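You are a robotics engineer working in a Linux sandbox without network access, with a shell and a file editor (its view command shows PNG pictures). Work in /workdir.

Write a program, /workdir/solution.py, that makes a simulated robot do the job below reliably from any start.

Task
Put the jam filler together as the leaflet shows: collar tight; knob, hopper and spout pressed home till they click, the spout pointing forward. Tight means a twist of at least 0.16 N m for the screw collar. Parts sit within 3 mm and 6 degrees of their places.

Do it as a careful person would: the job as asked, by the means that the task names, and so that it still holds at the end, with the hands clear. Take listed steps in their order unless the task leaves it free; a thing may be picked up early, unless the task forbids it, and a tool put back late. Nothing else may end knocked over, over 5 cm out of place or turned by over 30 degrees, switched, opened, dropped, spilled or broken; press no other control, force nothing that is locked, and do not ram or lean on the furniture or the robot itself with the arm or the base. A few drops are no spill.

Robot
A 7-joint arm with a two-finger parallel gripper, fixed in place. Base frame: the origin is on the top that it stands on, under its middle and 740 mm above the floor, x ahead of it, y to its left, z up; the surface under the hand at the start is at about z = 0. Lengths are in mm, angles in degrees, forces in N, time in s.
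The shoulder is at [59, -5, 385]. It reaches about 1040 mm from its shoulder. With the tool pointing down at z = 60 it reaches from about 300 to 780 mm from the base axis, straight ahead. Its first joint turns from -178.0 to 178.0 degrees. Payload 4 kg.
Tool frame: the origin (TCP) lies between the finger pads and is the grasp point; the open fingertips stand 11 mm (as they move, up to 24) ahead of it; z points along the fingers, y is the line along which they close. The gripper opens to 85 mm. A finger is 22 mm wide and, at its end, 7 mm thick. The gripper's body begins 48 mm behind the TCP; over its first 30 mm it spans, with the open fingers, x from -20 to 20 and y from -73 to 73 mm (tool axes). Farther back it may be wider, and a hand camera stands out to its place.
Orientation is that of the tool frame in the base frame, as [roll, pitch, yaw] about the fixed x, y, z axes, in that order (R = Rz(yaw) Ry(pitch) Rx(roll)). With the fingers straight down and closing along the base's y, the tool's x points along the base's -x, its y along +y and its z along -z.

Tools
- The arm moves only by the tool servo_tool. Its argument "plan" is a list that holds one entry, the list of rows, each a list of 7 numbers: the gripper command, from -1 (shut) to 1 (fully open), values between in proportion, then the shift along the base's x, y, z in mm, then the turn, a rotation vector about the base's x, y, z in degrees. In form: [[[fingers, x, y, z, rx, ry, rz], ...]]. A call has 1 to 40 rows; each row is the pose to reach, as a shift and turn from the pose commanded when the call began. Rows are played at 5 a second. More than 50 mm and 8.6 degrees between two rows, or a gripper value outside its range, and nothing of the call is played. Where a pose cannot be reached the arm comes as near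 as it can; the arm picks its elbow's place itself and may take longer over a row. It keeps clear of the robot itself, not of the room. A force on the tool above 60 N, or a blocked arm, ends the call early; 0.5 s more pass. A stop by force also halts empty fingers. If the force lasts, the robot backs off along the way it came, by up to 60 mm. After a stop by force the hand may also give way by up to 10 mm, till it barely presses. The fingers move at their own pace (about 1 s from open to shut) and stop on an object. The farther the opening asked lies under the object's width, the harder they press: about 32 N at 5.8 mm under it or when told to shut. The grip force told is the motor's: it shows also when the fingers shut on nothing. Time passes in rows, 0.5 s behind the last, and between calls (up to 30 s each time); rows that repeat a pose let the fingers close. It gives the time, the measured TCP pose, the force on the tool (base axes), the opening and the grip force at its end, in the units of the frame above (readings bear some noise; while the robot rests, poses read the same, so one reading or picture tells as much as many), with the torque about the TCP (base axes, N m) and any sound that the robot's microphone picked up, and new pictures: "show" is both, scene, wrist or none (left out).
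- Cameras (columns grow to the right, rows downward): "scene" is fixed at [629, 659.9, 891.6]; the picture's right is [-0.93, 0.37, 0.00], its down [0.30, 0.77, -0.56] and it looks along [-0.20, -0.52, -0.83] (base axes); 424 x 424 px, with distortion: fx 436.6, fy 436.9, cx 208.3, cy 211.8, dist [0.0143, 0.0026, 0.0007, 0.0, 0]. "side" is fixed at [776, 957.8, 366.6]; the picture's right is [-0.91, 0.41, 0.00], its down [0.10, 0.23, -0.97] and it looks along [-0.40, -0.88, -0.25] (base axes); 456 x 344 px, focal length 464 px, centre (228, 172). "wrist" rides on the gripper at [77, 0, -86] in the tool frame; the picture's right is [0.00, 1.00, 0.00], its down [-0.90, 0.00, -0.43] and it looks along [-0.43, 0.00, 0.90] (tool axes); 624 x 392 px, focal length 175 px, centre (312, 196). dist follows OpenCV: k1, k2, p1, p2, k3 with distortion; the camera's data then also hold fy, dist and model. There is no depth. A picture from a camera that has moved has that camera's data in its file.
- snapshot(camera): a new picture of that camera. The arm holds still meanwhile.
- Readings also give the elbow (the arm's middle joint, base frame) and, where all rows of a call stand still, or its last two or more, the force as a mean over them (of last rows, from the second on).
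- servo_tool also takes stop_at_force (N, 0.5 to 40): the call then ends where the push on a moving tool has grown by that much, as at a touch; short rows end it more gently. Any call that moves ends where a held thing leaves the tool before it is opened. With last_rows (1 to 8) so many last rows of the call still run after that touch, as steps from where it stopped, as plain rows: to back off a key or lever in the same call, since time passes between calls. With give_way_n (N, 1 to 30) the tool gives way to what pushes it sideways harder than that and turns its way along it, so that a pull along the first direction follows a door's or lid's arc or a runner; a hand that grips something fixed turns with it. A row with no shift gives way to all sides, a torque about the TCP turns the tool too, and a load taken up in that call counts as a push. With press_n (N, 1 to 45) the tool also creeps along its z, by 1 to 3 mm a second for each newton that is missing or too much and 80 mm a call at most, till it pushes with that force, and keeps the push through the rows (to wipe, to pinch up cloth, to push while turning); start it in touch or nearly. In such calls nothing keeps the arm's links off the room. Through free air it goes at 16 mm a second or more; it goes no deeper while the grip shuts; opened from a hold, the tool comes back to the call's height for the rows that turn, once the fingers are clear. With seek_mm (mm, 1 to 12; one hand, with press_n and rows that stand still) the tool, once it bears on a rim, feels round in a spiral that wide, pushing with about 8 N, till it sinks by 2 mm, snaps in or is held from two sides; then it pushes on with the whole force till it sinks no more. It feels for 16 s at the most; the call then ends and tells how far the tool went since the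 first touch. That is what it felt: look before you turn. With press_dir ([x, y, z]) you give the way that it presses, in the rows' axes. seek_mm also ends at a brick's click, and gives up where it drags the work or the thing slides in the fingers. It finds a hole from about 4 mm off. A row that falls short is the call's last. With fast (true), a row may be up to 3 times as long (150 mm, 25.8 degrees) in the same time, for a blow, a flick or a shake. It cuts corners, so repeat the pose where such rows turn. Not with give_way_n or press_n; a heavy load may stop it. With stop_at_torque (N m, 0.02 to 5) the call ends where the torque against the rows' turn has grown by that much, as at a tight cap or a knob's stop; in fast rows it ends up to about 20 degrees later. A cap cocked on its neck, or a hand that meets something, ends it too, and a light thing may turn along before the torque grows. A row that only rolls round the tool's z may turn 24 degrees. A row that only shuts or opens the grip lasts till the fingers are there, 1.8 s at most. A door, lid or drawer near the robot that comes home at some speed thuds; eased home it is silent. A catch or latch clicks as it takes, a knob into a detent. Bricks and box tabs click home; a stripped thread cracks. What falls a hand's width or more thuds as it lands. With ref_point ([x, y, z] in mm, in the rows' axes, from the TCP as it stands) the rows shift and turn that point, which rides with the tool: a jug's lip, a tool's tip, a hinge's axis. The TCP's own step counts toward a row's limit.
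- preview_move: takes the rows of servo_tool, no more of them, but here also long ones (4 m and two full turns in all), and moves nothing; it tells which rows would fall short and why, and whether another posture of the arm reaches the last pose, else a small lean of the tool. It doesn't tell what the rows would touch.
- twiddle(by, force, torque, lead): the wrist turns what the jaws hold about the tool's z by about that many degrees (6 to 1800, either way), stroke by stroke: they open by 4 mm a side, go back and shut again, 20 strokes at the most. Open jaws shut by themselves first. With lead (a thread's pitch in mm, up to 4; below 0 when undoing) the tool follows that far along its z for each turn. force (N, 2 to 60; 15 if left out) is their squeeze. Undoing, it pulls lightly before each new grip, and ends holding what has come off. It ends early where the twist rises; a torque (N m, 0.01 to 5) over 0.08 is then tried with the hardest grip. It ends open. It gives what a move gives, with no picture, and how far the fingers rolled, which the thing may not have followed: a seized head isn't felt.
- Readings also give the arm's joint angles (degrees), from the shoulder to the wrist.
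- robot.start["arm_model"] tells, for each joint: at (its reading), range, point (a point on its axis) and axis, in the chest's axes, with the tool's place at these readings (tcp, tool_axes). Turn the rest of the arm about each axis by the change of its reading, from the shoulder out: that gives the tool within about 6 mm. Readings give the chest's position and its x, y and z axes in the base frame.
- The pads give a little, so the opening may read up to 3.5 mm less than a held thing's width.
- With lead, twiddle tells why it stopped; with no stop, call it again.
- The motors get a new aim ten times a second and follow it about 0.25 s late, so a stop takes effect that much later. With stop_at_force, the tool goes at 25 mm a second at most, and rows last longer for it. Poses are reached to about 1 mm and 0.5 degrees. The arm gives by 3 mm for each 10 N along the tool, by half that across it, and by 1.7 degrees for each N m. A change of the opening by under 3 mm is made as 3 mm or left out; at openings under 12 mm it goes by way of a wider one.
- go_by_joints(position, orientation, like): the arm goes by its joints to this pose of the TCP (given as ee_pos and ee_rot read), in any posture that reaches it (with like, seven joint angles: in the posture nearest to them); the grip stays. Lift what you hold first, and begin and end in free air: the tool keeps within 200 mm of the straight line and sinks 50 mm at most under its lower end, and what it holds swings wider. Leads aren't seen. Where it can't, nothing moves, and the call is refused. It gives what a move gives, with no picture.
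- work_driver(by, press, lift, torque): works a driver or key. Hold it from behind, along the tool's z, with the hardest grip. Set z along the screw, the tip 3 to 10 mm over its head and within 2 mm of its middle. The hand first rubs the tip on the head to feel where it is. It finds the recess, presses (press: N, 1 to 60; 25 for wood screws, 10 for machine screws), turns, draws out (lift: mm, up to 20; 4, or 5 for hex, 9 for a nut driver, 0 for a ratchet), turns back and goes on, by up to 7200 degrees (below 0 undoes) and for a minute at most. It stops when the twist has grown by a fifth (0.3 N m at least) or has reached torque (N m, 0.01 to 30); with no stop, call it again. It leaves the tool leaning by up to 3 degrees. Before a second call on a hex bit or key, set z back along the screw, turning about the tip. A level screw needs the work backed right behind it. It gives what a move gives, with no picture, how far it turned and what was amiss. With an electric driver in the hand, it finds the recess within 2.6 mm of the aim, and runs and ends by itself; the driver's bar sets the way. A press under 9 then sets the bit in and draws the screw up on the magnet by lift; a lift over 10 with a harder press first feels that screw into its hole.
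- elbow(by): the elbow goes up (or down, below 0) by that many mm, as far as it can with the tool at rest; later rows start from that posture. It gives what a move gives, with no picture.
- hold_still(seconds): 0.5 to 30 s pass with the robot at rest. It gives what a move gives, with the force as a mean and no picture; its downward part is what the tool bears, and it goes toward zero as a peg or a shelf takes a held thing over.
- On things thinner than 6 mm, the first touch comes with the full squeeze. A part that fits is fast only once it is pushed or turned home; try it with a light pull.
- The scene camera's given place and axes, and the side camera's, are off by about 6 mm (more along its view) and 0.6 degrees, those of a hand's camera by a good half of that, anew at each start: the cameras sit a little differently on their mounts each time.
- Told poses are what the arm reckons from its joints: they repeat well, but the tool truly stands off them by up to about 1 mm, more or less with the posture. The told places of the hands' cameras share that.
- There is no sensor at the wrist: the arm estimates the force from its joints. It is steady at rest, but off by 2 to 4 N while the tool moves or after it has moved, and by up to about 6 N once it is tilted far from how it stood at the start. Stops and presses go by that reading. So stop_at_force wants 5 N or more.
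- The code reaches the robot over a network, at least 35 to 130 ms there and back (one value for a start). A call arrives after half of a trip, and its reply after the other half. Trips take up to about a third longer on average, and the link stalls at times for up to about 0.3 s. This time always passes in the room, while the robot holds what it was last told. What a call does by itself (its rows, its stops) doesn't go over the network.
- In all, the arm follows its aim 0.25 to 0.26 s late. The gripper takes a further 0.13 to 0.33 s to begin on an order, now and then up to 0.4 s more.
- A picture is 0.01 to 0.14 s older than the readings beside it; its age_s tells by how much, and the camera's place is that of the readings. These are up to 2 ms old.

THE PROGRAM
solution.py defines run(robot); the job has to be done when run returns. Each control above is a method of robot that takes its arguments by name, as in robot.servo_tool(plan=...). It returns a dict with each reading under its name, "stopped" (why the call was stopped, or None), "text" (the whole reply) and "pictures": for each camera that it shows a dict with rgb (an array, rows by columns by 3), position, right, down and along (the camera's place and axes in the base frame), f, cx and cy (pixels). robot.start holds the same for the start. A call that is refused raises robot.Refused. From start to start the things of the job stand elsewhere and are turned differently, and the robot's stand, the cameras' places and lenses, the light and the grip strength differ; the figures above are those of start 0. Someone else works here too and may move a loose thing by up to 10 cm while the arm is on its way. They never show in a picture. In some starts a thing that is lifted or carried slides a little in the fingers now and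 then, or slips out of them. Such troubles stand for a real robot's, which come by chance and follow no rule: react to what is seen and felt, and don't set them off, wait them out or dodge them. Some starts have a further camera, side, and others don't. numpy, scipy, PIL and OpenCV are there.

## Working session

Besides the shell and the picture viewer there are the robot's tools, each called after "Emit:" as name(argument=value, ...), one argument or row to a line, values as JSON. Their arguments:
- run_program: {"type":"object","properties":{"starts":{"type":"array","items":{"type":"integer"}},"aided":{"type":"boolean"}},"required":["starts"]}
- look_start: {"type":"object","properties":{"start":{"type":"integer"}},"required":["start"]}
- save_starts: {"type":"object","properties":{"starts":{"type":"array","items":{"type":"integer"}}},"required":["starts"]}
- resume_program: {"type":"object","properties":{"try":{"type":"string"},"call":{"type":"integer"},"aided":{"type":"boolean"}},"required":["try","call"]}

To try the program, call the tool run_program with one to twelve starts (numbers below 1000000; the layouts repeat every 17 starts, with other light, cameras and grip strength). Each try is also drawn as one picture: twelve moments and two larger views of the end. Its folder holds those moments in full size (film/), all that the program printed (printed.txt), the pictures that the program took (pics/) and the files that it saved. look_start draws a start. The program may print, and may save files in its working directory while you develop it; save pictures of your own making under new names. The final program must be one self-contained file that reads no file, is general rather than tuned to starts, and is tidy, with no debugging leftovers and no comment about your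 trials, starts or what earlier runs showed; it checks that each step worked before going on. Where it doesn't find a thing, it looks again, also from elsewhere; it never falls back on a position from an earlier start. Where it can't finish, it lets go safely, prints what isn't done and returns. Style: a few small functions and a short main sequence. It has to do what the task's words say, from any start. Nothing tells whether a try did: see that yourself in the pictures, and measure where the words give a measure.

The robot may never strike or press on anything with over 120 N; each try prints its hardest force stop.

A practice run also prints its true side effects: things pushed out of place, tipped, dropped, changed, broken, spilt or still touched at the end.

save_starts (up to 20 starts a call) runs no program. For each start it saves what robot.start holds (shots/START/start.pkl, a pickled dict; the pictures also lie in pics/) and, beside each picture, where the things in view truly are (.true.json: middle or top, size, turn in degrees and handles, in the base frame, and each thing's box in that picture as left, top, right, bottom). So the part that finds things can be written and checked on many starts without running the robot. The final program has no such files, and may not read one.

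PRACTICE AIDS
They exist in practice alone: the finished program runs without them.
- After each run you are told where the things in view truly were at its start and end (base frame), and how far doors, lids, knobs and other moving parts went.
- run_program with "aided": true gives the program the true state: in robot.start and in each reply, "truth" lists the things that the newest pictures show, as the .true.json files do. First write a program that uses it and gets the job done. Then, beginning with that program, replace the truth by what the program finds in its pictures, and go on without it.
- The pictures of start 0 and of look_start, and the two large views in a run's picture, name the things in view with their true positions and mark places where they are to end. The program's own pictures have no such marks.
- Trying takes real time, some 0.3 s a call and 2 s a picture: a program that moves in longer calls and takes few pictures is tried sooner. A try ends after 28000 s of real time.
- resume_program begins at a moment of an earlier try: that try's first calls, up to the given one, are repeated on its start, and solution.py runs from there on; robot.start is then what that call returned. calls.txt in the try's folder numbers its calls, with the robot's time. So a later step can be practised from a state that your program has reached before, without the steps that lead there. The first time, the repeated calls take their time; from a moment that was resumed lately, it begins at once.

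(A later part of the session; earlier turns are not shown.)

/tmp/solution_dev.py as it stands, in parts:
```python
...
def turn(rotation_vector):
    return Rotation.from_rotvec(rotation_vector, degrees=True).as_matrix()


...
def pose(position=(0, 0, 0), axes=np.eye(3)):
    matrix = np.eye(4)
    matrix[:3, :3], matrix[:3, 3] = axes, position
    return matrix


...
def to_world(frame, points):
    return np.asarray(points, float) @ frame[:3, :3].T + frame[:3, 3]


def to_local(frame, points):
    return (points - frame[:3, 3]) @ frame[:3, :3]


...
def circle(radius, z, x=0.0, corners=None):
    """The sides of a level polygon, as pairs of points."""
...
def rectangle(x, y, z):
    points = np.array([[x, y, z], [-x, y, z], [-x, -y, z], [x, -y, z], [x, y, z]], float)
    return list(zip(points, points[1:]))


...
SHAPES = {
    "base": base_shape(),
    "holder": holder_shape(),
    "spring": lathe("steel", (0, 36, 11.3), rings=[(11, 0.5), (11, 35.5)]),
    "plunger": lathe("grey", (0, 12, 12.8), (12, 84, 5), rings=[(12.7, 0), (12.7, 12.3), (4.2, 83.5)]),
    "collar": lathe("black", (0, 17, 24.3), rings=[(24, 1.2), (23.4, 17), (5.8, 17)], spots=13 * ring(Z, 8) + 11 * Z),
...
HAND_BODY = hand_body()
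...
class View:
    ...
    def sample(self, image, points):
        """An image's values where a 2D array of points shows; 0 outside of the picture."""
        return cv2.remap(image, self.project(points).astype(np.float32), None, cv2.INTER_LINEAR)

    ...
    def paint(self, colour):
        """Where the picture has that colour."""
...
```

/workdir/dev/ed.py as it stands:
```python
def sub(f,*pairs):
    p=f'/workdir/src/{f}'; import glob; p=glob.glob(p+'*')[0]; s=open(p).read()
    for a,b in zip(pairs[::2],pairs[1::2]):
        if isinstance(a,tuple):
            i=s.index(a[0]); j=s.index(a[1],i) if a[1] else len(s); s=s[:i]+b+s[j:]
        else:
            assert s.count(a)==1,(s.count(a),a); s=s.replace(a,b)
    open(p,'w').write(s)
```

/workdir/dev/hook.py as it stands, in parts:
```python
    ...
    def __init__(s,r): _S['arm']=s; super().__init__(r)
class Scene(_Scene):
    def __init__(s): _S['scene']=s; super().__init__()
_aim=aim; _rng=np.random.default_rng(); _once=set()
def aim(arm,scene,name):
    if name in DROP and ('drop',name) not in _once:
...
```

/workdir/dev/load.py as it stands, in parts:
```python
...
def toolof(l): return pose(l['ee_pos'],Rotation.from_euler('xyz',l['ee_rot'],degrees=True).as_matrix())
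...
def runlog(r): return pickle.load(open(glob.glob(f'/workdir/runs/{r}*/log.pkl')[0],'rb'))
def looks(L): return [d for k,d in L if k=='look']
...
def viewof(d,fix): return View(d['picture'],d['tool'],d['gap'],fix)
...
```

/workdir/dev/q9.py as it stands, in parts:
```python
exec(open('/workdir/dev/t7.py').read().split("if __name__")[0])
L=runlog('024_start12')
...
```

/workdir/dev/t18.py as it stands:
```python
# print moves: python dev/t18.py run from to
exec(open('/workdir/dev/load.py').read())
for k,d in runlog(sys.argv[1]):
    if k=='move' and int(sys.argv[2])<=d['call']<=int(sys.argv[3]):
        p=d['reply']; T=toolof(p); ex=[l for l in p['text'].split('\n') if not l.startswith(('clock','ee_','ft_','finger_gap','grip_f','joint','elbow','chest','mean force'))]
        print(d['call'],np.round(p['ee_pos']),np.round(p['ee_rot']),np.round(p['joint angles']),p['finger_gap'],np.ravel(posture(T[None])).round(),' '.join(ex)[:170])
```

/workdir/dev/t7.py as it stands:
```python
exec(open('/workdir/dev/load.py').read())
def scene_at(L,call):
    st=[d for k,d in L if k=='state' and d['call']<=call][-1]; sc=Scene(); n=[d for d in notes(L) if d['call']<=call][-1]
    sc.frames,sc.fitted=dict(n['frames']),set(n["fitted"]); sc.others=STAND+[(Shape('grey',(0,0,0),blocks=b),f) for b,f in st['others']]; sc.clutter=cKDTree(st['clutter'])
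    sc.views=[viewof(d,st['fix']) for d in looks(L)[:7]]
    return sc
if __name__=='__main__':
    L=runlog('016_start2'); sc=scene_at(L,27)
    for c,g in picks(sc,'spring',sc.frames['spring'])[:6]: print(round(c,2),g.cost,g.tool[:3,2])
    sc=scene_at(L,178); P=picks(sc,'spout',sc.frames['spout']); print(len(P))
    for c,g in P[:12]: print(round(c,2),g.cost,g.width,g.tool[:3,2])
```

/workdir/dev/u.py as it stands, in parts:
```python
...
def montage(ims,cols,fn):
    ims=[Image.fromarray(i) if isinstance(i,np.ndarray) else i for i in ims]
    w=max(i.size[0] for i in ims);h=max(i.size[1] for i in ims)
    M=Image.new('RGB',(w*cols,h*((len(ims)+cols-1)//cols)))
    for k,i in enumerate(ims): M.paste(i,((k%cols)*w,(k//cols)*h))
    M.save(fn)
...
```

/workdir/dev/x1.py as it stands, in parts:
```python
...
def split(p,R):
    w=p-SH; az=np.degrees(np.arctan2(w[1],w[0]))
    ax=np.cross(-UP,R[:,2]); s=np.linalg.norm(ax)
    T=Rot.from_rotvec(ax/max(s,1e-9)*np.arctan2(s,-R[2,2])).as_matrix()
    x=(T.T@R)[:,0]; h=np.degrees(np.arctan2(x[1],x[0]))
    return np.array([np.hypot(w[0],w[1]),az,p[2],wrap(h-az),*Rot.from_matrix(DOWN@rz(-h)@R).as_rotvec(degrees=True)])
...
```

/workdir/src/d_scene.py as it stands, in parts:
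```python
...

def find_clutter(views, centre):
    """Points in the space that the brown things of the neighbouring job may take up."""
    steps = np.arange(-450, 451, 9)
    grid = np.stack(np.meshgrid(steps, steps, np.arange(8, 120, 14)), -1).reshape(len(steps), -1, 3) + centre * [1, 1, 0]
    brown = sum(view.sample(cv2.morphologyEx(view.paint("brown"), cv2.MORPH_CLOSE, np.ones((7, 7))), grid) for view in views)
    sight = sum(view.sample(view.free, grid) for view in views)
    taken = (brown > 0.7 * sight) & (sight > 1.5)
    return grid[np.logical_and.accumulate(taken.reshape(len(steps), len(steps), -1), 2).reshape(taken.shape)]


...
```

```bash
cd /workdir; sed -n '/install spout/,/install ball/p' runs/027_start20/trace.txt | cut -c1-170; echo; sed -n '/install plunger/,/install collar/p' runs/027_start18/trace.txt | cut -c1-170; echo;  grep -v -e refit -e held -e twiddle runs/027_start13/trace.txt | cut -c1-150
```

```text
--- 170 install spout
176 682s close spout 0.17 err [0.5 0.7 0.1] tilt 108/109 yaw 1.1 
176 708s aside spout 40.51  width 14 rank 3.25 z 0.5
spout: the arm didn't get there (out of reach)
186 748s close spout 0.18 err [0.7 0.6 0.3] tilt 109/109 yaw 2.0 
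186 761s aside spout 38.83  width 14 rank 2.5 z 4.5
spout: the arm didn't get there (out of reach)
196 803s close spout 0.17 err [0.5 0.7 0.4] tilt 109/109 yaw 3.4 
196 824s aside spout 40.90  width 14 rank 2.5 z 4.5
spout: the arm didn't get there (out of reach)
206 862s close spout 0.17 err [0.5 0.8 0.4] tilt 109/109 yaw 3.5 
206 874s aside spout 40.94  width 14 rank 2.5 z 4.5
spout: the arm didn't get there (out of reach)
216 907s close spout 0.17 err [0.6 0.8 0.4] tilt 109/109 yaw 5.2 
216 920s aside spout 42.31  width 14 rank 2.5 z 4.5
spout: the arm didn't get there (out of reach)
226 952s close spout 0.18 err [0.7 0.8 0.3] tilt 109/109 yaw 3.0 
226 963s aside spout 39.56  width 14 rank 2.5 z 4.5
spout: the arm didn't get there (out of reach)
236 994s close spout 0.16 err [0.5 0.7 0.2] tilt 108/109 yaw 6.6 
236 1007s slide spout 0.00  [-0.90773669 -0.41954035  0.        ]
248 1054s close spout 0.15 err [ 0.3  0.5 -0.1] tilt 108/108 yaw 1.3 
254 1076s close spout 0.16 err [0.3 0.6 0.1] tilt 108/108 yaw 4.1 
254 1086s aside spout 37.74  width 14 rank 2.5 z 4.5
spout: the arm didn't get there (out of reach)
264 1124s close spout 0.17 err [0.2 0.5 0.1] tilt 108/108 yaw 4.0 
264 1136s aside spout 37.72  width 14 rank 2.5 z 4.5
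spout: the arm didn't get there (out of reach)
274 1174s close spout 0.17 err [0.1 0.6 0.2] tilt 108/108 yaw 7.6 
274 1186s aside spout 38.53  width 14 rank 4.0 z 4.5
277 1198s hover spout 0.33 err [0.4 0.7 0.2] tilt 108/108 yaw 8.6 d [0.3 0.1 0. ] 
295 1235s close spout 0.22 err [ 0.3 -2.  -1.3] tilt 91/90 yaw -6.7 
295 1236s plan spout 17.14  tilt 53 width 23 rank 5.4
298 1242s hover spout 0.27 err [ 0.5 -2.3 -1.3] tilt 91/90 yaw -5.6 d [ 0.2 -0.3  0. ] 
308 1260s held spout 0.33 err [ 0.3  0.8 -1.7] tilt 0/2 yaw 3.2 d [-0.  -0.1 -0.4] 22.3
308 1260s refit base 0.40 err [-0.5 -0.1 -0. ] tilt 0/0 yaw 0.5 sight 0.59
310 1263s held spout 0.28 err [ 0.2  1.2 -1.6] tilt 0/3 yaw 3.7 d [-0.  -0.3  0.1] 22.3
310 1264s refit base 0.33 err [-0.4 -0.4  0.3] tilt 0/0 yaw 0.5 sight 0.55
315 1270s lower spout -5.57  False [0.3 0.2] [0.5, 0.0, 2.7]
321 1280s refit base 0.43 err [-0.7 -0.2  0.2] tilt 0/0 yaw 0.5 sight 1.06
321 1280s seated spout 0.35 err [-0.8  0.5 -1. ] tilt 3/4 yaw 0.1 d [-1.4  1.  -0.7] paint 0.45
324 1287s refit base 0.40 err [-0.6 -0.1  0.2] tilt 0/0 yaw 0.5 sight 0.50
330      * ['heard: snap'] None [246.4, -356.8, 121.8] 0.0
330 1295s push spout 24.00  True [-1.3, 2.0, 21.3] [  0.    5.2 -12.8]
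335 1305s refit base 0.40 err [-0.5 -0.   0.2] tilt 0/0 yaw 0.5 sight 0.84
335 1305s seated spout 0.38 err [-2.1 -0.1 -1.3] tilt 2/0 yaw 1.7 d [-1.5 -0.7 -0.9] paint 0.67
--- 335 install ball

--- 51 install plunger
 55 334s close plunger 0.31 err [-1.8 -0.2  0. ] tilt 0/0 
 55 335s plan plunger 2.76  tilt 0 width 10 rank 0.0
 58 340s hover plunger 0.32 err [-2.2 -1.1  0. ] tilt 0/0 d [-0.4 -0.8  0. ] 
 67      * [] stopped in row 4: the held thing left the tool; the commanded pose is now the measured one [404.1, 434.2, 171.1] 0.0
plunger: the plunger left the fingers
 83 377s survey plunger 0.11 err [-9.9 30.  33. ] tilt 0/96 
 97 402s survey plunger 0.08 err [-296.6 -108.9    0.4] tilt 96/96 
111 427s survey plunger 0.09 err [-214.1 -309.8    0.4] tilt 96/96 
125 453s survey plunger 0.16 err [-180.8  360.2    0.4] tilt 96/96 
129 464s close plunger 0.09 err [-181.8  358.4    0.4] tilt 96/96 
129 465s wider plunger 0.11 err [-146.4  307.9    0.4] tilt 96/96 
129 465s wider plunger 0.10 err [-145.5  296.     0.3] tilt 93/96 anyhow
143 497s survey plunger 0.12 err [-222.9  -78.6    0.4] tilt 96/96 
157 526s survey plunger 0.15 err [-7.7 30.2 33. ] tilt 0/96 
161 535s close plunger 0.19 err [-4.  -0.4  0.4] tilt 96/96 
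161 536s wider plunger 0.19 err [-5.  -0.1  0.4] tilt 96/96 
plunger: the plunger wasn't found
167 546s close plunger 0.21 err [-0.9 -0.5  0.4] tilt 96/96 
167 547s wider plunger 0.21 err [-0.9 -0.5  0.4] tilt 96/96 
167 549s aside plunger 15.63  width 10 rank 0.5 z -0.0
170 555s hover plunger 0.27 err [-1.5 -1.   0.4] tilt 96/96 d [-0.6 -0.5  0. ] 
186 583s close plunger 0.22 err [-4.3 -0.1  0.4] tilt 96/96 
186 583s plan plunger 10.46  tilt 45 width 10 rank 1.0
189 590s hover plunger 0.32 err [-6.6 -3.   0.4] tilt 96/96 d [-2.4 -2.9  0. ] 
199 608s held plunger 0.26 err [-1.1 -0.7 -9.8] tilt 4/1 d [ -0.8  -0.4 -13.8] 10.1
199 609s refit base 0.38 err [-1.3 -0.6 -0.5] tilt 0/0 yaw 0.5 sight 0.39
201 611s held plunger 0.33 err [ -0.4   0.1 -10.3] tilt 0/4 d [0.1 0.1 0.1] 10.1
201 612s refit base 0.36 err [-0.9 -0.8 -0.5] tilt 0/0 yaw 0.4 sight 0.37
206 619s lower plunger 12.36  True [-0. -0.] [0.7, -2.8, 0.5]
211 628s lower plunger -1.94  False [0.3 0.3] [-0.6, -3.1, 2.2]
217 638s refit base 0.41 err [-1.3 -0.8 -0.5] tilt 0/0 yaw 0.4 sight 1.52
217 639s seated plunger 0.21 err [-1.9 -0.6 -1.9] tilt 0/0 d [-0.3 -0.8 -1.9] paint 0.95
--- 217 install collar

--- 0 survey base
 15  53s survey base 0.35 err [ 0.4 -1.5 -0.5] tilt 0/0 yaw -0.4 
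 15  69s survey holder 0.28 err [ 0.6 -1.2 -8. ] tilt 0/0 
 15  87s survey hopper 0.47 err [ 0.8 -0.7  0. ] tilt 0/0 
 15  97s survey lid 0.42 err [ 1.2 -0.3  0. ] tilt 0/0 
 15 107s survey collar 0.50 err [ 1.2 -0.5 -0.5] tilt 0/0 
 15 120s survey knob 0.46 err [0.3 0.3 0. ] tilt 0/0 
 15 131s survey ball 0.44 err [ 1.5 -1.2  0. ] tilt 0/0 
 15 149s survey plunger 0.30 err [-0.  -1.2  0. ] tilt 0/0 
 15 233s survey spout 0.10 err [ 2.2 -1.9  0.5] tilt 90/90 yaw 2.9 
 15 241s survey spring 0.15 err [-1.   0.7  0. ] tilt 0/0 
--- 23 install spring
 27 281s close spring 0.24 err [-0.3 -1.4  0. ] tilt 0/0 
 27 282s plan spring 3.54  tilt 0 width 22.7 rank 0.0
 30 286s hover spring 0.26 err [ 0.7 -2.   0. ] tilt 0/0 d [ 1.  -0.5  0. ] 
 47 312s lower spring -5.77  False [-0.1 -0.3] [0.5, -0.1, 2.2]
 51 318s seated spring 0.28 err [ 2.  -2.9  0.1] tilt 0/0 d [ 2.8 -1.2  0. ] paint 0.05
--- 51 install plunger
 55 327s close plunger 0.31 err [ 0.6 -1.   0. ] tilt 0/0 
 55 327s plan plunger 2.74  tilt 0 width 10 rank 0.0
 58 332s hover plunger 0.40 err [ 0.3 -1.2  0. ] tilt 0/0 d [-0.2 -0.2  0. ] 
 69 353s lower plunger -0.16  False [-0.1  0.1] [-1.2, -2.5, 4.6]
 75 364s seated plunger 0.26 err [ 0.5 -1.2  0.3] tilt 0/0 d [ 0.2 -0.7  0.3] paint 0.95
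--- 75 install collar
 79 370s close collar 0.50 err [ 0.9 -0.4 -0.5] tilt 0/0 
 79 371s plan collar 8.20  tilt 0 width 48.8 rank 0.5
 82 375s hover collar 0.50 err [ 0.4 -0.3 -0.5] tilt 0/0 d [-0.5  0.1  0. ] 
 99 401s lower collar -0.03  True [0.5 0.6] [1.5, -1.6, 2.0]
105 411s seated collar 0.47 err [ 1.3 -0.7 -0.5] tilt 0/0 d [-0.  -0.4 -0.6] paint 0.95
125 563s seated collar 0.49 err [ 1.3 -1.1 -0.8] tilt 0/0 d [ 0.1 -0.7 -0.9] paint 0.82
--- 125 install knob
129 571s close knob 0.46 err [ 0.7 -1.1  0. ] tilt 0/0 
129 572s plan knob 3.19  tilt 0 width 38 rank 0.0
132 576s hover knob 0.48 err [ 1.1 -0.9  0. ] tilt 0/0 d [0.4 0.2 0. ] 
148 600s lower knob 1.30  False [-0.4 -0. ] [0.5, -1.9, 7.2]
154 611s seated knob 0.44 err [ 0.7 -1.1 -0.4] tilt 0/0 d [ 0.7 -0.7  0.6] paint 0.95
163      * ['heard: snap'] None [317.0, 459.5, 205.1] 0.0
163 626s push knob 24.00  True [-1.7, -5.4, 23.2] [-2.1  0.9 -7.9]
168 635s seated knob 0.45 err [ 0.2 -0.8 -0.8] tilt 0/0 d [ 0.1 -0.4 -0.9] paint 0.87
--- 168 install spout
174 660s close spout 0.10 err [ 0.8 -2.4 -0.4] tilt 91/90 yaw 1.3 
174 679s wider spout 0.10 err [ 0.8 -2.4 -0.4] tilt 91/90 yaw 1.3 
178 723s close hopper 0.45 err [ 0.5 -1.1  0. ] tilt 0/0 
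178 730s aside hopper 5.97  width 5 rank 0.0 z 0.1
181 739s hover hopper 0.45 err [ 0.  -0.7  0. ] tilt 0/0 d [-0.5  0.4  0. ] 
199 788s close spout 0.06 err [-0.6 -2.2 -0.9] tilt 90/90 yaw 0.0 
199 805s wider spout 0.06 err [-0.6 -2.2 -0.9] tilt 90/90 yaw 0.0 
199 816s aside spout 41.69  width 23 rank 3.2000000000000006 z -0.8
202 833s hover spout 0.24 err [-0.2 -2.6 -0.9] tilt 90/90 yaw -3.2 d [ 0.4 -0.5  0. ] 
221 873s close spout 0.21 err [ 1.3 -1.  -1.9] tilt 91/90 yaw 3.9 
221 873s plan spout 21.93  tilt 53 width 23 rank 5.4
224 881s hover spout 0.29 err [ 0.6 -0.4 -1.9] tilt 91/90 yaw 3.9 d [-0.7  0.6 -0. ] 
241 913s lower spout -4.62  False [-0.3  0.5] [1.1, 1.0, 3.7]
247 925s seated spout 0.28 err [ 0.7 -0.8 -2.8] tilt 3/4 yaw 1.6 d [-0.6 -1.9 -1.8] paint 0.69
247 925s turn spout 125.05  27 of 27
265 960s seated spout 0.37 err [ 0.6 -1.3  0.2] tilt 2/4 yaw -0.6 d [-1.  -0.8  1.2] paint 0.66
274      * ['heard: snap'] None [315.5, 408.3, 122.7] 0.0
274 973s push spout 24.00  True [-2.3, -6.0, 22.4] [ -0.8   2.8 -11.3]
279 983s seated spout 0.35 err [-0.1 -1.2 -2.6] tilt 3/0 yaw 1.0 d [ 0.2 -0.4 -1.6] paint 0.56
--- 279 install ball
283 993s close ball 0.48 err [ 1.  -0.9  0. ] tilt 0/0 
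283 994s plan ball 5.07  tilt 0 width 18 rank 0.5
286 999s hover ball 0.50 err [ 1.1 -0.9  0. ] tilt 0/0 d [0.1 0.  0. ] 
303 1023s lower ball -6.35  False [ 0.4 -0.6] [-0.2, -1.1, 1.8]
307 1029s seated ball 0.55 err [ 1.1 -1.1  0.2] tilt 0/3 d [ 1.2 -0.8  0. ] paint 0.91
--- 307 install hopper
311 1037s close hopper 0.39 err [ 1.2 -0.5  0. ] tilt 0/0 
311 1037s plan hopper 2.71  tilt 0 width 5 rank 0.0
314 1043s hover hopper 0.39 err [ 0.4 -1.   0. ] tilt 0/0 d [-0.8 -0.5  0. ] 
331 1073s lower hopper 0.86  False [ 0.3 -0.1] [-0.4, -2.7, 5.6]
337 1085s seated hopper 0.49 err [ 0.8 -0.7 -0.4] tilt 0/0 d [-0.2 -0.3  0.4] paint 0.95
346      * ['heard: snap'] None [315.3, 539.6, 111.0] 0.0
346 1102s push hopper 24.00  True [-1.3, -9.4, 23.7] [-1.9  1.5 -8.7]
351 1113s seated hopper 0.47 err [ 0.9 -1.3 -0.4] tilt 0/0 d [-0.1 -0.8 -0.6] paint 0.95
--- 351 install lid
355 1125s close lid 0.40 err [ 1.2 -0.3  0. ] tilt 0/0 
355 1125s plan lid 3.08  tilt 0 width 23.7 rank 0.0
358 1132s hover lid 0.41 err [ 1.3 -0.6  0. ] tilt 0/0 d [ 0.1 -0.3  0. ] 
374 1153s lower lid -0.11  False [0.3 0.1] [1.3, -3.5, 2.9]
380 1163s seated lid 0.42 err [ 0.3 -0.4 -1.1] tilt 0/0 d [ 0.4 -0.1 -1.3] paint 0.95
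The jam filler is put together.
```

View /workdir/runs/027_start13/film.png

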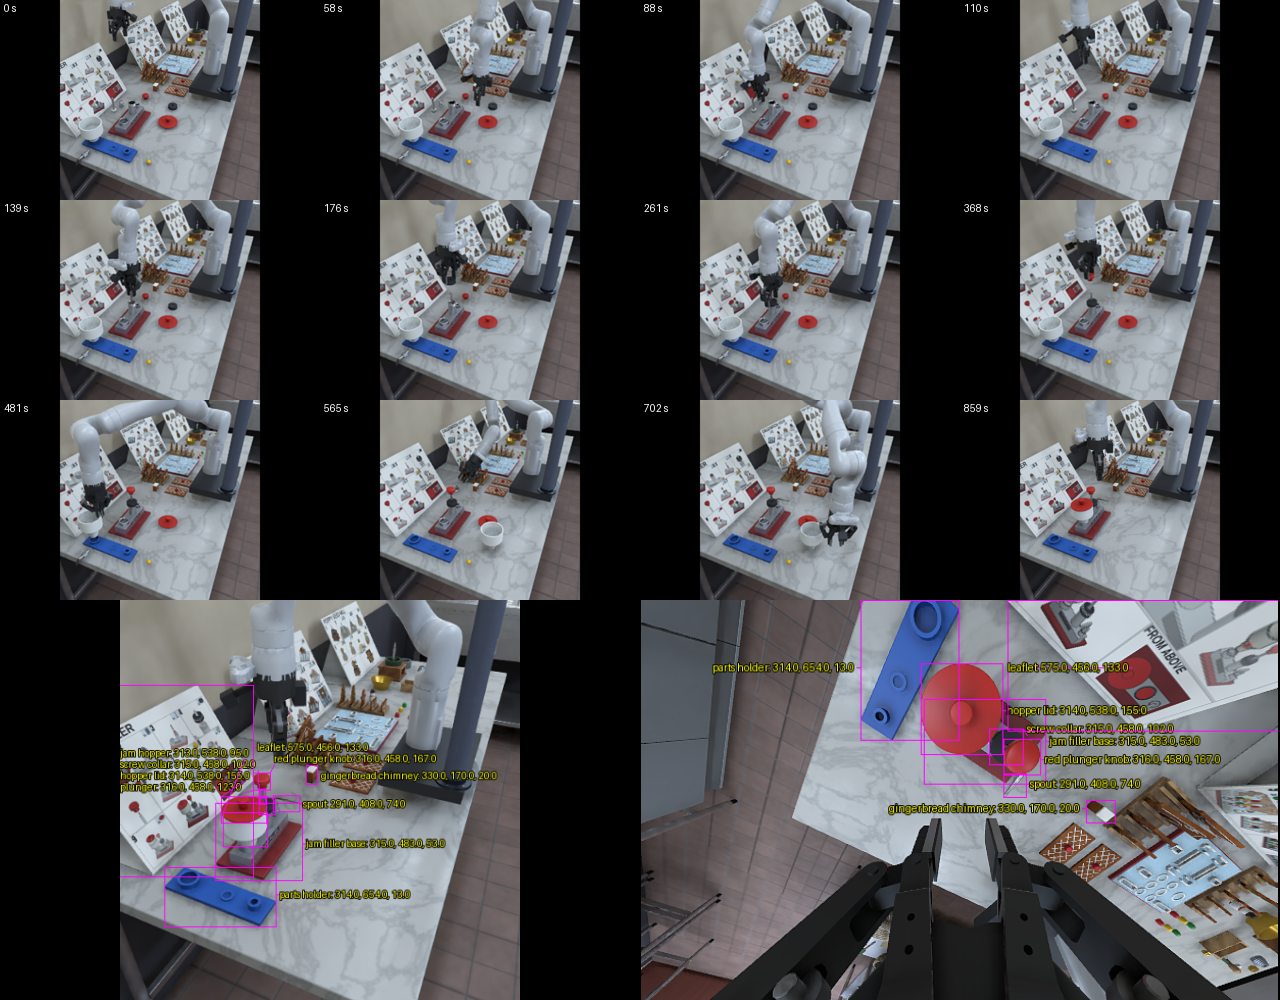

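```bash
cd /workdir && python dev/t18.py 027_start13 203 238 | cut -c1-150; cat > /tmp/v.py <<'EOF'
exec(open('/workdir/dev/t7.py').read().split("if __name__")[0])
L=runlog('027_start13'); sc=scene_at(L,221)
C=sc.clutter.data; print(len(C),C[:,2].max())
im=np.full((700,900,3),255,np.uint8)
for p in C[np.argsort(C[:,2])]: cv2.circle(im,(int(p[0]+200),int(600-p[1])),4,(int(p[2]*2),0,255-int(p[2]*2)),-1)
for x,y in [(448,55),(406,55),(364,55),(322,55),(330,170)]: cv2.rectangle(im,(x+200-4,600-y-60),(x+204,600-y+60),(0,160,0),1)
for k,d in L:
    if k=='move' and 205<=d['call']<=236:
        T=toolof(d['reply']); 
        for p in to_world(T,HAND_BODY):
            if p[2]<150: cv2.circle(im,(int(p[0]+200),int(600-p[1])),1,(0,0,0),-1)
for k,n in sc.frames.items(): cv2.putText(im,k,(int(n[0,3]+200),int(600-n[1,3])),0,.5,(0,0,0))
cv2.imwrite('/tmp/map.png',im[:,:,::-1])
LK=looks(L); montage([d['picture']['rgb'] for d in LK if d['call'] in (3,5,7,13,15,217,219,221,224)][:6],2,'/tmp/m.png')
EOF
python /tmp/v.py
```

```text
203 [379. 721.  37.] [-177.  -22.   80.] [60. 77. -9. 44. -2. 39. 22.] 36.9 [13. 20.] 
204 [380. 721.  28.] [-177.  -22.   80.] [60. 78. -9. 44. -2. 39. 22.] 36.9 [13. 20.] 
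205 [380. 721.  28.] [-177.  -22.   80.] [60. 78. -9. 44. -2. 39. 22.] 36.9 [13. 20.] 
206 [379. 722.  28.] [-177.  -22.   80.] [60. 78. -9. 43. -2. 39. 22.] 36.9 [13. 19.] 
207 [379. 721.  28.] [-177.  -22.   80.] [60. 78. -9. 44. -2. 39. 22.] 36.9 [13. 20.] 
208 [379. 721.  28.] [-177.  -22.   80.] [60. 78. -9. 44. -2. 39. 22.] 22.8 [13. 20.] 
209 [379. 721.  40.] [-177.  -22.   80.] [60. 77. -9. 44. -2. 39. 22.] 22.8 [13. 20.] 
210 [380. 721.  61.] [-177.  -22.   80.] [59. 75. -9. 45. -2. 41. 22.] 22.8 [13. 21.] 
211 [419. 198. 186.] [144. -14. 133.] [-26.  42. -45. 138.  14. -13. 110.] 22.8 [120.   3.] 
212 [418. 200.  66.] [137. -17. 135.] [-25.  71. -32. 138.  22. -39. 126.] 22.8 [136.   3.] 
213 [419. 199.  36.] [136. -17. 135.] [-25.  77. -30. 136.  26. -41. 127.] 22.8 [139.   5.] stopped in row 12: the force on the tool changed by as muc
214 [419. 199.  36.] [137. -16. 135.] [-24.  76. -30. 136.  25. -42. 127.] 30.3 [138.   5.] 
215 [406. 173.  64.] [137. -16. 135.] [-29.  72. -30. 140.  28. -39. 127.] 30.3 [145.   1.] 
216 [465. 144. 136.] [-180.   -0.  120.] [ 19.  39.  -1. 109.   1.  32. 100.] 30.3 [100.  33.] 
218 [321. 313.  74.] [180.  -0.  30.] [ 64.  47.  20. 115. -36.  24.  13.] 30.3 [-20.  27.] 
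220 [462.  70.  73.] [-180.    0.   30.] [ 20.  46.  15. 115. -28.  23.  47.] 30.3 [20. 28.] 
222 [462.  70.  73.] [-180.    0.   30.] [ 20.  46.  15. 115. -28.  23.  47.] 37.5 [20. 28.] 
223 [425. 221.  65.] [-176.   38.  128.] [ 74.  62.  30. 102.  14.  36.  60.] 37.5 [78. 40.] 
225 [425. 220.  35.] [-176.   38.  128.] [ 75.  66.  30. 101.  12.  34.  59.] 37.5 [77. 42.] 
226 [425. 221.  28.] [-176.   38.  128.] [ 75.  67.  30. 101.  11.  34.  58.] 37.5 [77. 42.] 
227 [425. 221.  27.] [-176.   38.  128.] [ 75.  68.  30. 100.  11.  34.  58.] 37.5 [76. 42.] 
228 [426. 221.  28.] [-176.   38.  128.] [ 74.  67.  30. 100.  11.  34.  59.] 37.5 [77. 42.] 
229 [426. 221.  28.] [-176.   38.  128.] [ 74.  67.  30. 100.  11.  34.  59.] 37.5 [77. 42.] 
230 [426. 221.  27.] [-176.   38.  128.] [ 74.  68.  30. 100.  11.  34.  59.] 22.8 [77. 42.] 
231 [426. 220.  39.] [-176.   38.  128.] [ 75.  66.  30. 101.  12.  35.  59.] 22.8 [77. 42.] 
232 [425. 220.  59.] [-176.   38.  128.] [ 75.  63.  30. 102.  13.  36.  60.] 22.8 [78. 41.] 
233 [301. 402. 150.] [-180.  -52.   26.] [  51.   67.  -50.  134.  120.   94. -162.] 22.8 [-62.   7.] 
235 [302. 402. 110.] [180. -52.  29.] [  51.   73.  -45.  134.  129.   96. -164.] 22.8 [-61.   7.] 
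237 [303. 401. 100.] [180. -52.  28.] [  52.   75.  -44.  133.  130.   97. -165.] 22.8 [-63.   8.] 
238 [301. 402.  99.] [180. -52.  29.] [  52.   75.  -44.  133.  130.   97. -165.] 22.8 [-62.   7.] 
34 22.0
```

View /tmp/map.png

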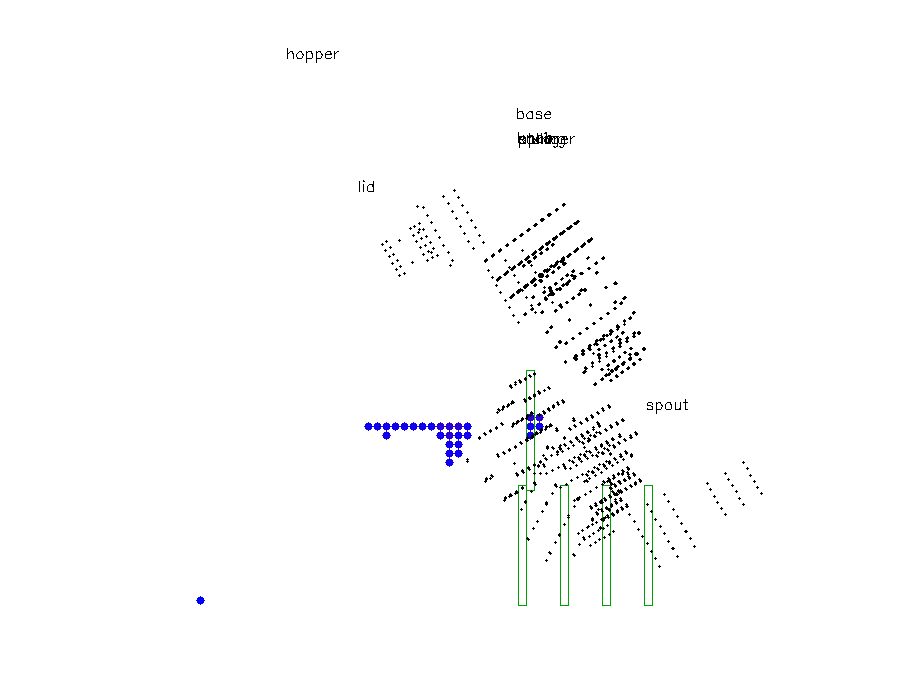

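View /tmp/m.png

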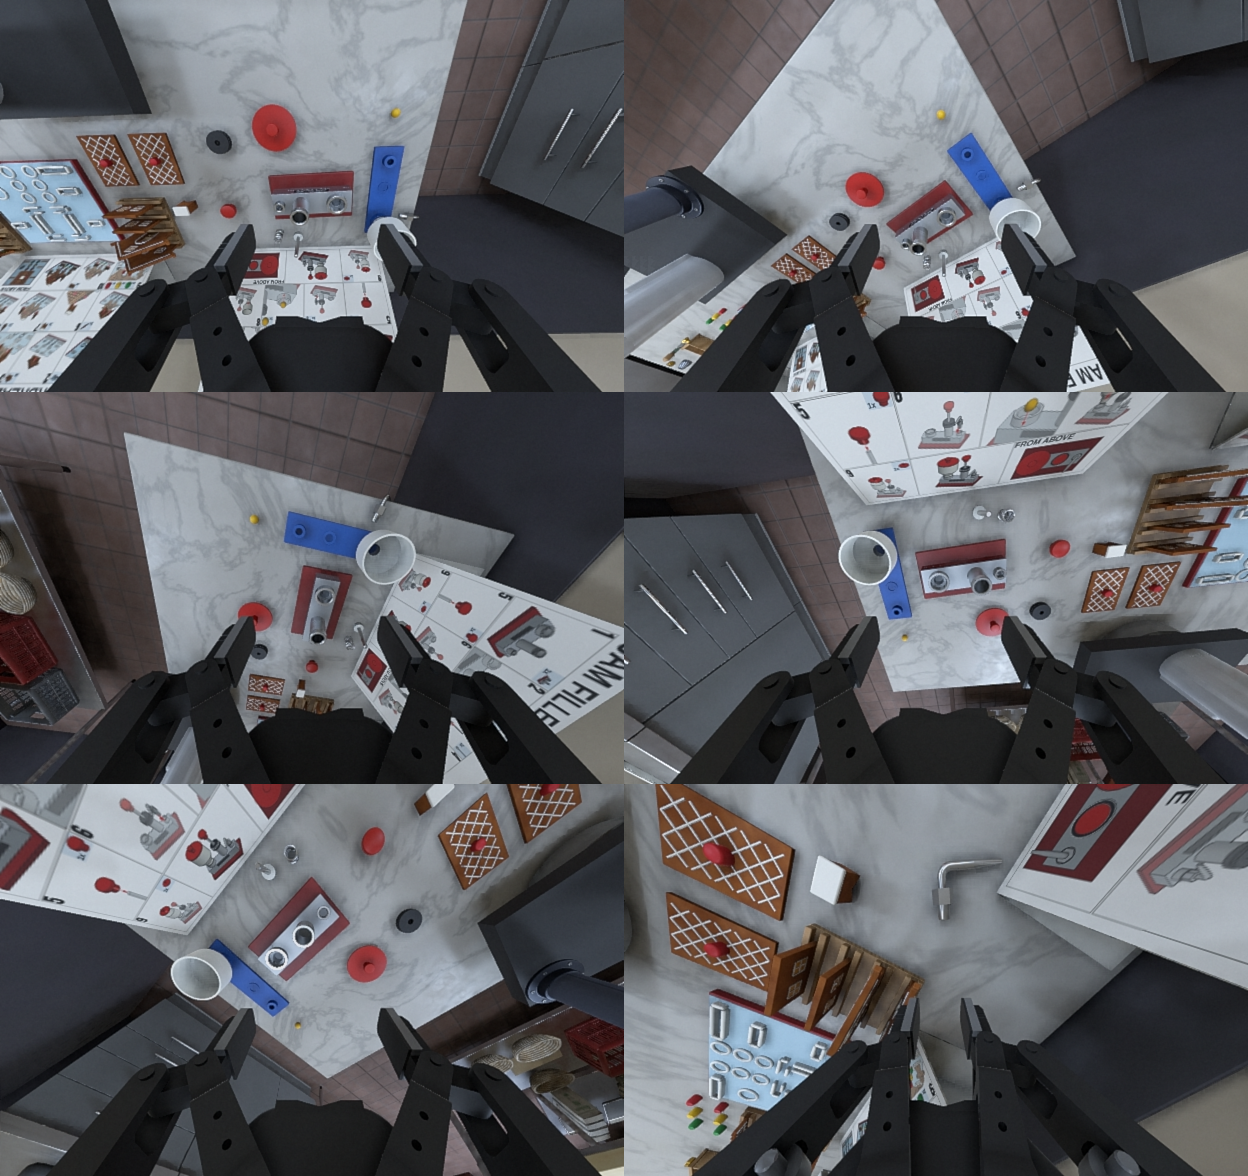

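```bash
cd /workdir && python - <<'EOF'
import json,glob
seen={}
for f in glob.glob('shots/13/pics/*.true.json')+glob.glob('shots/1/pics/*.true.json'):
    d=json.load(open(f)); d=d if isinstance(d,list) else d.get('things',d)
    for t in d: seen[(f[6:8],t['name'],tuple(t.get('centre',t.get('middle',()))))]=t
for k,t in sorted(seen.items()):
    if k[0]=='13': print({a:b for a,b in t.items() if a not in('box',)})
EOF
cat > /tmp/v.py <<'EOF'
exec(open('/workdir/dev/t7.py').read().split("if __name__")[0])
ims=[]
for r,idx in (('027_start13',(0,6)),('027_start20',(1,6)),('027_start2',(0,3)),('025_start10',(0,5))):
    L=runlog(r); st=[d for k,d in L if k=='state'][0]
    for i in idx:
        v=viewof(looks(L)[i],st['fix']); im=v.rgb.copy(); b=v.paint('brown')>0; p=v.paint('pale')>0
        im[b]=(im[b]*.4+np.array([0,255,0])*.6); im[p]=(im[p]*.6+np.array([0,0,255])*.4); ims.append(im)
montage(ims,2,'/tmp/m.png')
EOF
python /tmp/v.py
```

```text
{'name': 'biscuit rack', 'centre': [385.0, 55.0, 10.0], 'size': [110.0, 154.0, 20.0], 'yaw': -90.0, 'tilt': 0, 'foot_top_z': [0.0, 20.0]}
{'name': 'door gable', 'centre': [406.0, 55.0, 62.0], 'size': [148.0, 7.0, 104.0], 'yaw': -90.0, 'tilt': 0, 'foot_top_z': [10.0, 114.0]}
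{'name': 'gingerbread chimney', 'centre': [330.0, 170.0, 20.0], 'size': [34.0, 24.0, 40.0], 'yaw': -90.0, 'tilt': 0, 'foot_top_z': [0.0, 40.0]}
{'name': 'gingerbread wall', 'centre': [322.0, 55.0, 40.0], 'size': [77.0, 7.0, 60.0], 'yaw': -90.0, 'tilt': 0, 'foot_top_z': [10.0, 70.0]}
{'name': 'gingerbread wall', 'centre': [364.0, 55.0, 40.0], 'size': [77.0, 7.0, 60.0], 'yaw': -90.0, 'tilt': 0, 'foot_top_z': [10.0, 70.0]}
{'name': 'hopper lid', 'centre': [156.0, 409.0, 17.0], 'size': [92.0, 92.0, 34.0], 'yaw': 28.0, 'tilt': 0, 'foot_top_z': [0.0, 34.0]}
{'name': 'jam filler base', 'centre': [315.0, 483.0, 53.0], 'size': [200.0, 120.0, 105.0], 'yaw': -88.0, 'tilt': 0, 'foot_top_z': [0.0, 105.0]}
{'name': 'jam hopper', 'centre': [390.0, 655.0, 60.0], 'size': [89.0, 89.0, 100.0], 'yaw': 90.0, 'tilt': 0, 'foot_top_z': [10.0, 110.0]}
{'name': 'leaflet', 'centre': [575.0, 456.0, 133.0], 'size': [420.0, 193.0, 265.0], 'yaw': -90.0, 'tilt': 0, 'foot_top_z': [0.0, 265.0]}
{'name': 'plunger', 'centre': [437.0, 441.0, 42.0], 'size': [26.0, 26.0, 84.0], 'yaw': 144.0, 'tilt': 0, 'foot_top_z': [0.0, 84.0]}
{'name': 'red plunger knob', 'centre': [344.0, 272.0, 14.0], 'size': [38.0, 38.0, 28.0], 'yaw': -49.0, 'tilt': 0, 'foot_top_z': [0.0, 28.0]}
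{'name': 'screw collar', 'centre': [179.0, 287.0, 9.0], 'size': [49.0, 49.0, 17.0], 'yaw': -150.0, 'tilt': 0, 'foot_top_z': [0.0, 17.0]}
{'name': 'spout', 'centre': [393.0, 733.0, -13.0], 'size': [20.0, 76.0, 58.0], 'yaw': 171.0, 'tilt': 90, 'foot_top_z': [-50.0, 25.0]}
{'name': 'spring', 'centre': [425.0, 390.0, 18.0], 'size': [24.0, 22.0, 36.0], 'yaw': -97.0, 'tilt': 0, 'foot_top_z': [0.0, 36.0]}
{'name': 'valve ball', 'centre': [134.0, 656.0, 9.0], 'size': [18.0, 18.0, 18.0], 'yaw': 82.0, 'tilt': 0, 'foot_top_z': [0.0, 18.0]}
{'name': 'window gable', 'centre': [448.0, 55.0, 62.0], 'size': [148.0, 7.0, 104.0], 'yaw': -90.0, 'tilt': 0, 'foot_top_z': [10.0, 114.0]}
```

View /tmp/m.png

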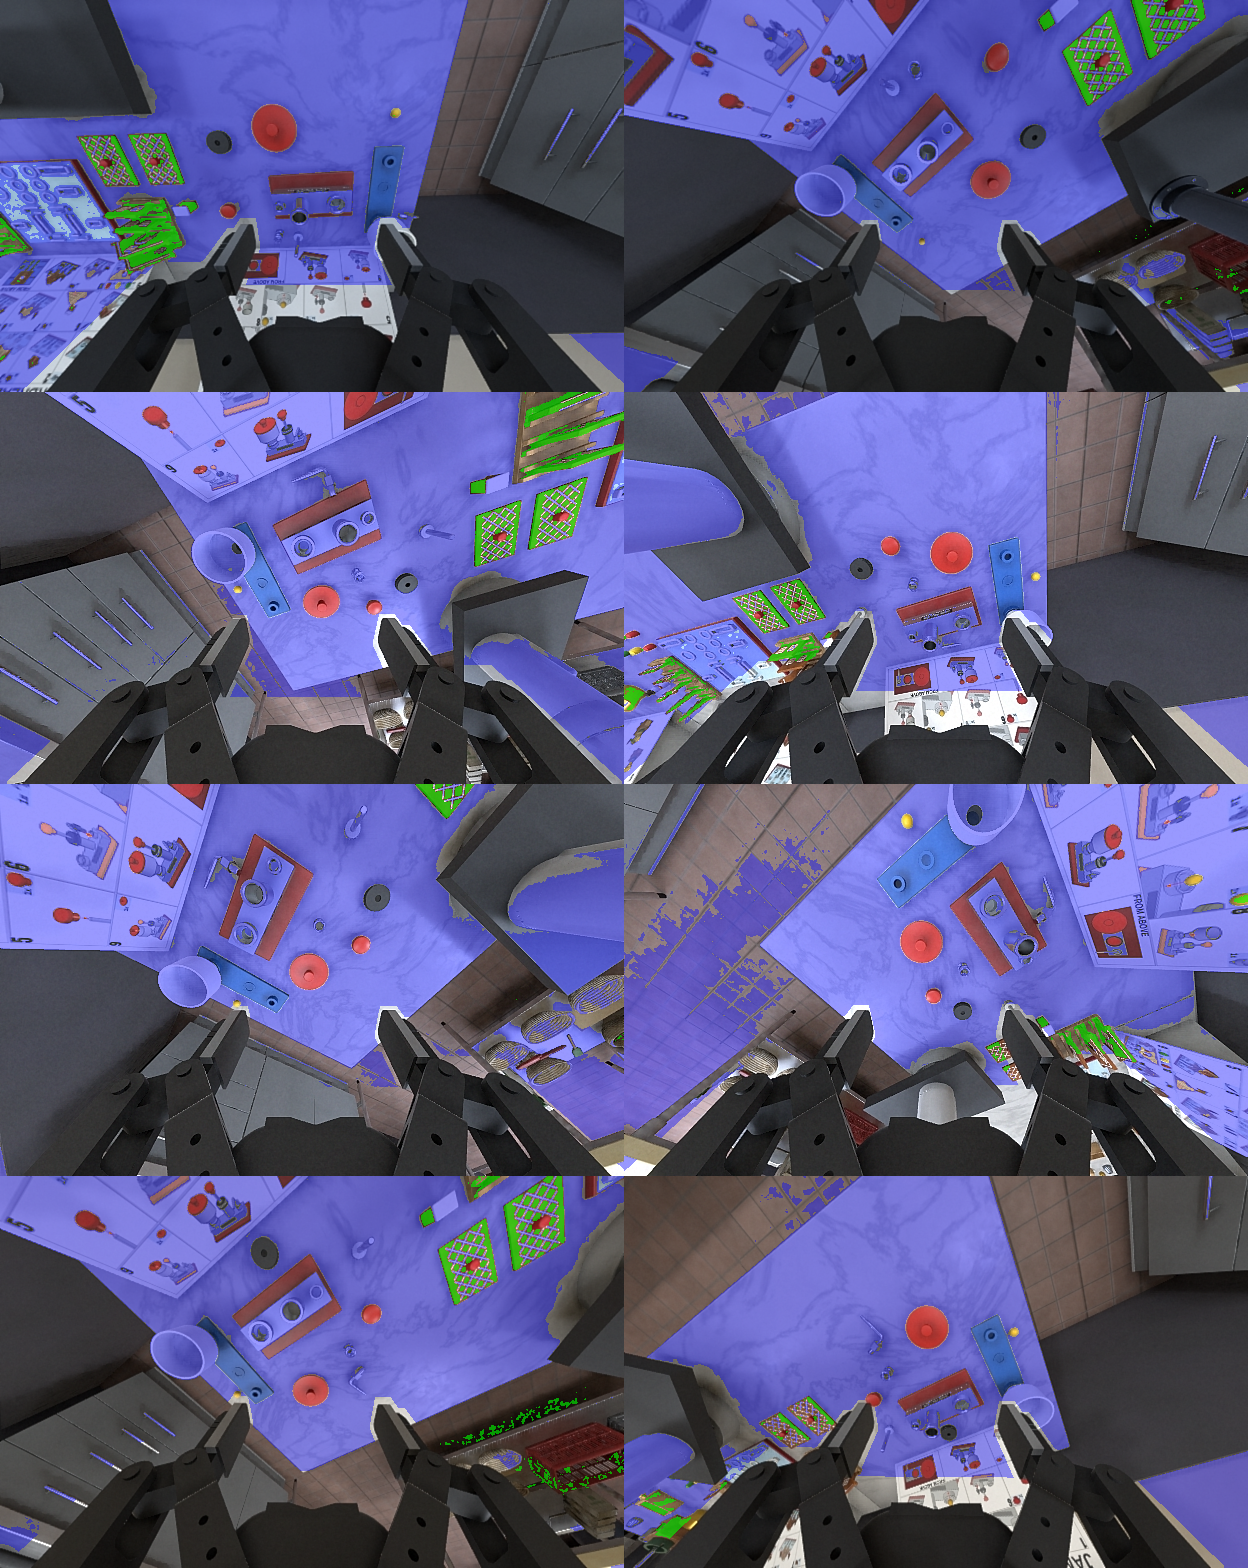

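```bash
cd /workdir && cat > dev/t24.py <<'EOF'
# clutter coverage against the true gingerbread things
exec(open('/workdir/dev/t7.py').read().split("if __name__")[0])
import json
def truths(s):
    T={}
    for s2 in [s%17]:
        for k,d in [(0,t) for f in glob.glob(f'/workdir/shots/{s2}/pics/*.true.json') for t in (lambda d:d if isinstance(d,list) else d.get('things',d))(json.load(open(f)))]: T[d['name'],tuple(d['centre'])]=d
    return T
LOCAL={'rack':((385,55),55,77,20),'door':((406,55),74,3,70),'window':((448,55),74,3,70),'apex':((448,55),1,3,114),'apex2':((406,55),1,3,114),'wall':((322,55),38,3,70),'chim':((330,170),17,12,40),'roof':((215,134),30,50,8)}
ims=[]
for r in sys.argv[1:]:
    L=runlog(r); s=int(r.split('start')[1]); st=[d for k,d in L if k=='state'][0]; V=[viewof(d,st['fix']) for d in looks(L)[:7]]
    t=time.time(); C=find_clutter(V,st['frames']['base'][:3,3]); dt=time.time()-t
    ch=[t for (n,c),t in truths(s).items() if 'chimney' in n]
    tree=cKDTree(np.r_[C,np.zeros((1,3))]); out=f"{r} n{len(C)} {dt:.1f}s "
    if ch:
        F=pose(ch[0]['centre']*np.array([1,1,0]),turn((ch[0]['yaw']+90)*Z))@pose((-330,-170,0))
        for n,((x,y),hy,hx,z) in LOCAL.items(): out+=f"{n} {tree.query(to_world(F,[x,y+hy,z]))[0]-6:.0f} "
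    out+=f"| parts {min(tree.query(to_world(T,SHAPES[n].skin))[0].min()-6 for n,T in st['frames'].items()):.0f}"
    print(out,flush=True)
    im=np.full((400,400,3),255,np.uint8); B=st['frames']['base']; P=to_local(B,C)
    for p in P[np.argsort(P[:,2])]: cv2.circle(im,(int(200+p[0]/3.5),int(200-p[1]/3.5)),1,(int(p[2]*2),0,255-int(p[2]*2)),-1)
    for n,T in st['frames'].items():
        for p in to_local(B,to_world(T,SHAPES[n].skin)): im[int(200-p[1]/3.5),int(200+p[0]/3.5)]=(0,140,0)
    cv2.putText(im,r,(5,15),0,.5,(0,0,0)); ims.append(im)
montage(ims,4,'/tmp/m.png')
EOF
cat > /tmp/e4.py <<'EOF'
exec(open('/workdir/dev/ed.py').read())
sub('d_',('def find_clutter','\n\n\nclass Scene'),
'''def find_clutter(views, centre):
    """Points in the space that the brown things of the neighbouring job may take up. Tall ones may overhang their foot."""
    steps, heights = np.arange(-650, 651, 9), np.arange(8, 121, 14)
    grid = np.stack(np.meshgrid(steps, steps, heights), -1).reshape(len(steps), -1, 3) + centre * [1, 1, 0]
    brown = sum(view.sample(cv2.morphologyEx(view.paint("brown"), cv2.MORPH_CLOSE, np.ones((9, 9))), grid) for view in views)
    sight = sum(view.sample(view.free, grid) for view in views)
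    taken = np.logical_and.accumulate(((brown > 0.55 * sight) & (sight > 1.5)).reshape(len(steps), len(steps), -1), 2)
    tall = cv2.dilate(taken[..., 3].astype(np.uint8), np.ones((7, 7))) > 0
    return grid[(taken | tall[..., None]).reshape(sight.shape)]''')
EOF
python /tmp/e4.py; python dev/t24.py 027_start13 027_start0 027_start2 027_start16 027_start18 027_start20 027_start21 027_start22 025_start6 025_start8 025_start10 025_start11 025_start14 024_start7 024_start9 024_start12
```

```text
027_start13 n5077 0.5s rack -4 door 1 window 0 apex 0 apex2 1 wall 0 chim 13 roof -5 | parts 66
027_start0 n5297 0.5s | parts 35
027_start2 n6061 0.5s | parts 60
027_start16 n2474 0.5s | parts 95
027_start18 n1543 0.5s rack 0 door 1 window 2 apex 13 apex2 9 wall 10 chim 12 roof 98 | parts 61
027_start20 n6061 0.5s | parts 60
027_start21 n3024 0.5s | parts 117
027_start22 n6783 0.5s | parts 19
025_start6 n5536 0.5s rack -1 door 1 window 1 apex 0 apex2 0 wall 1 chim 13 roof -2 | parts 27
025_start8 n4020 0.5s rack -0 door 2 window 2 apex 2 apex2 1 wall 2 chim 12 roof 16 | parts 77
025_start10 n4172 0.5s rack -3 door 1 window 2 apex 1 apex2 1 wall 1 chim 12 roof -1 | parts -4
025_start11 n3630 0.5s | parts 84
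025_start14 n5555 0.5s | parts 77
024_start7 n7438 0.5s rack -3 door 1 window 2 apex 0 apex2 1 wall 1 chim 12 roof -2 | parts 94
024_start9 n4360 0.5s rack -2 door 1 window 2 apex 1 apex2 1 wall 2 chim 12 roof 0 | parts 93
024_start12 n6290 0.5s rack -1 door 1 window 1 apex 2 apex2 1 wall 1 chim 12 roof -1 | parts 74
```

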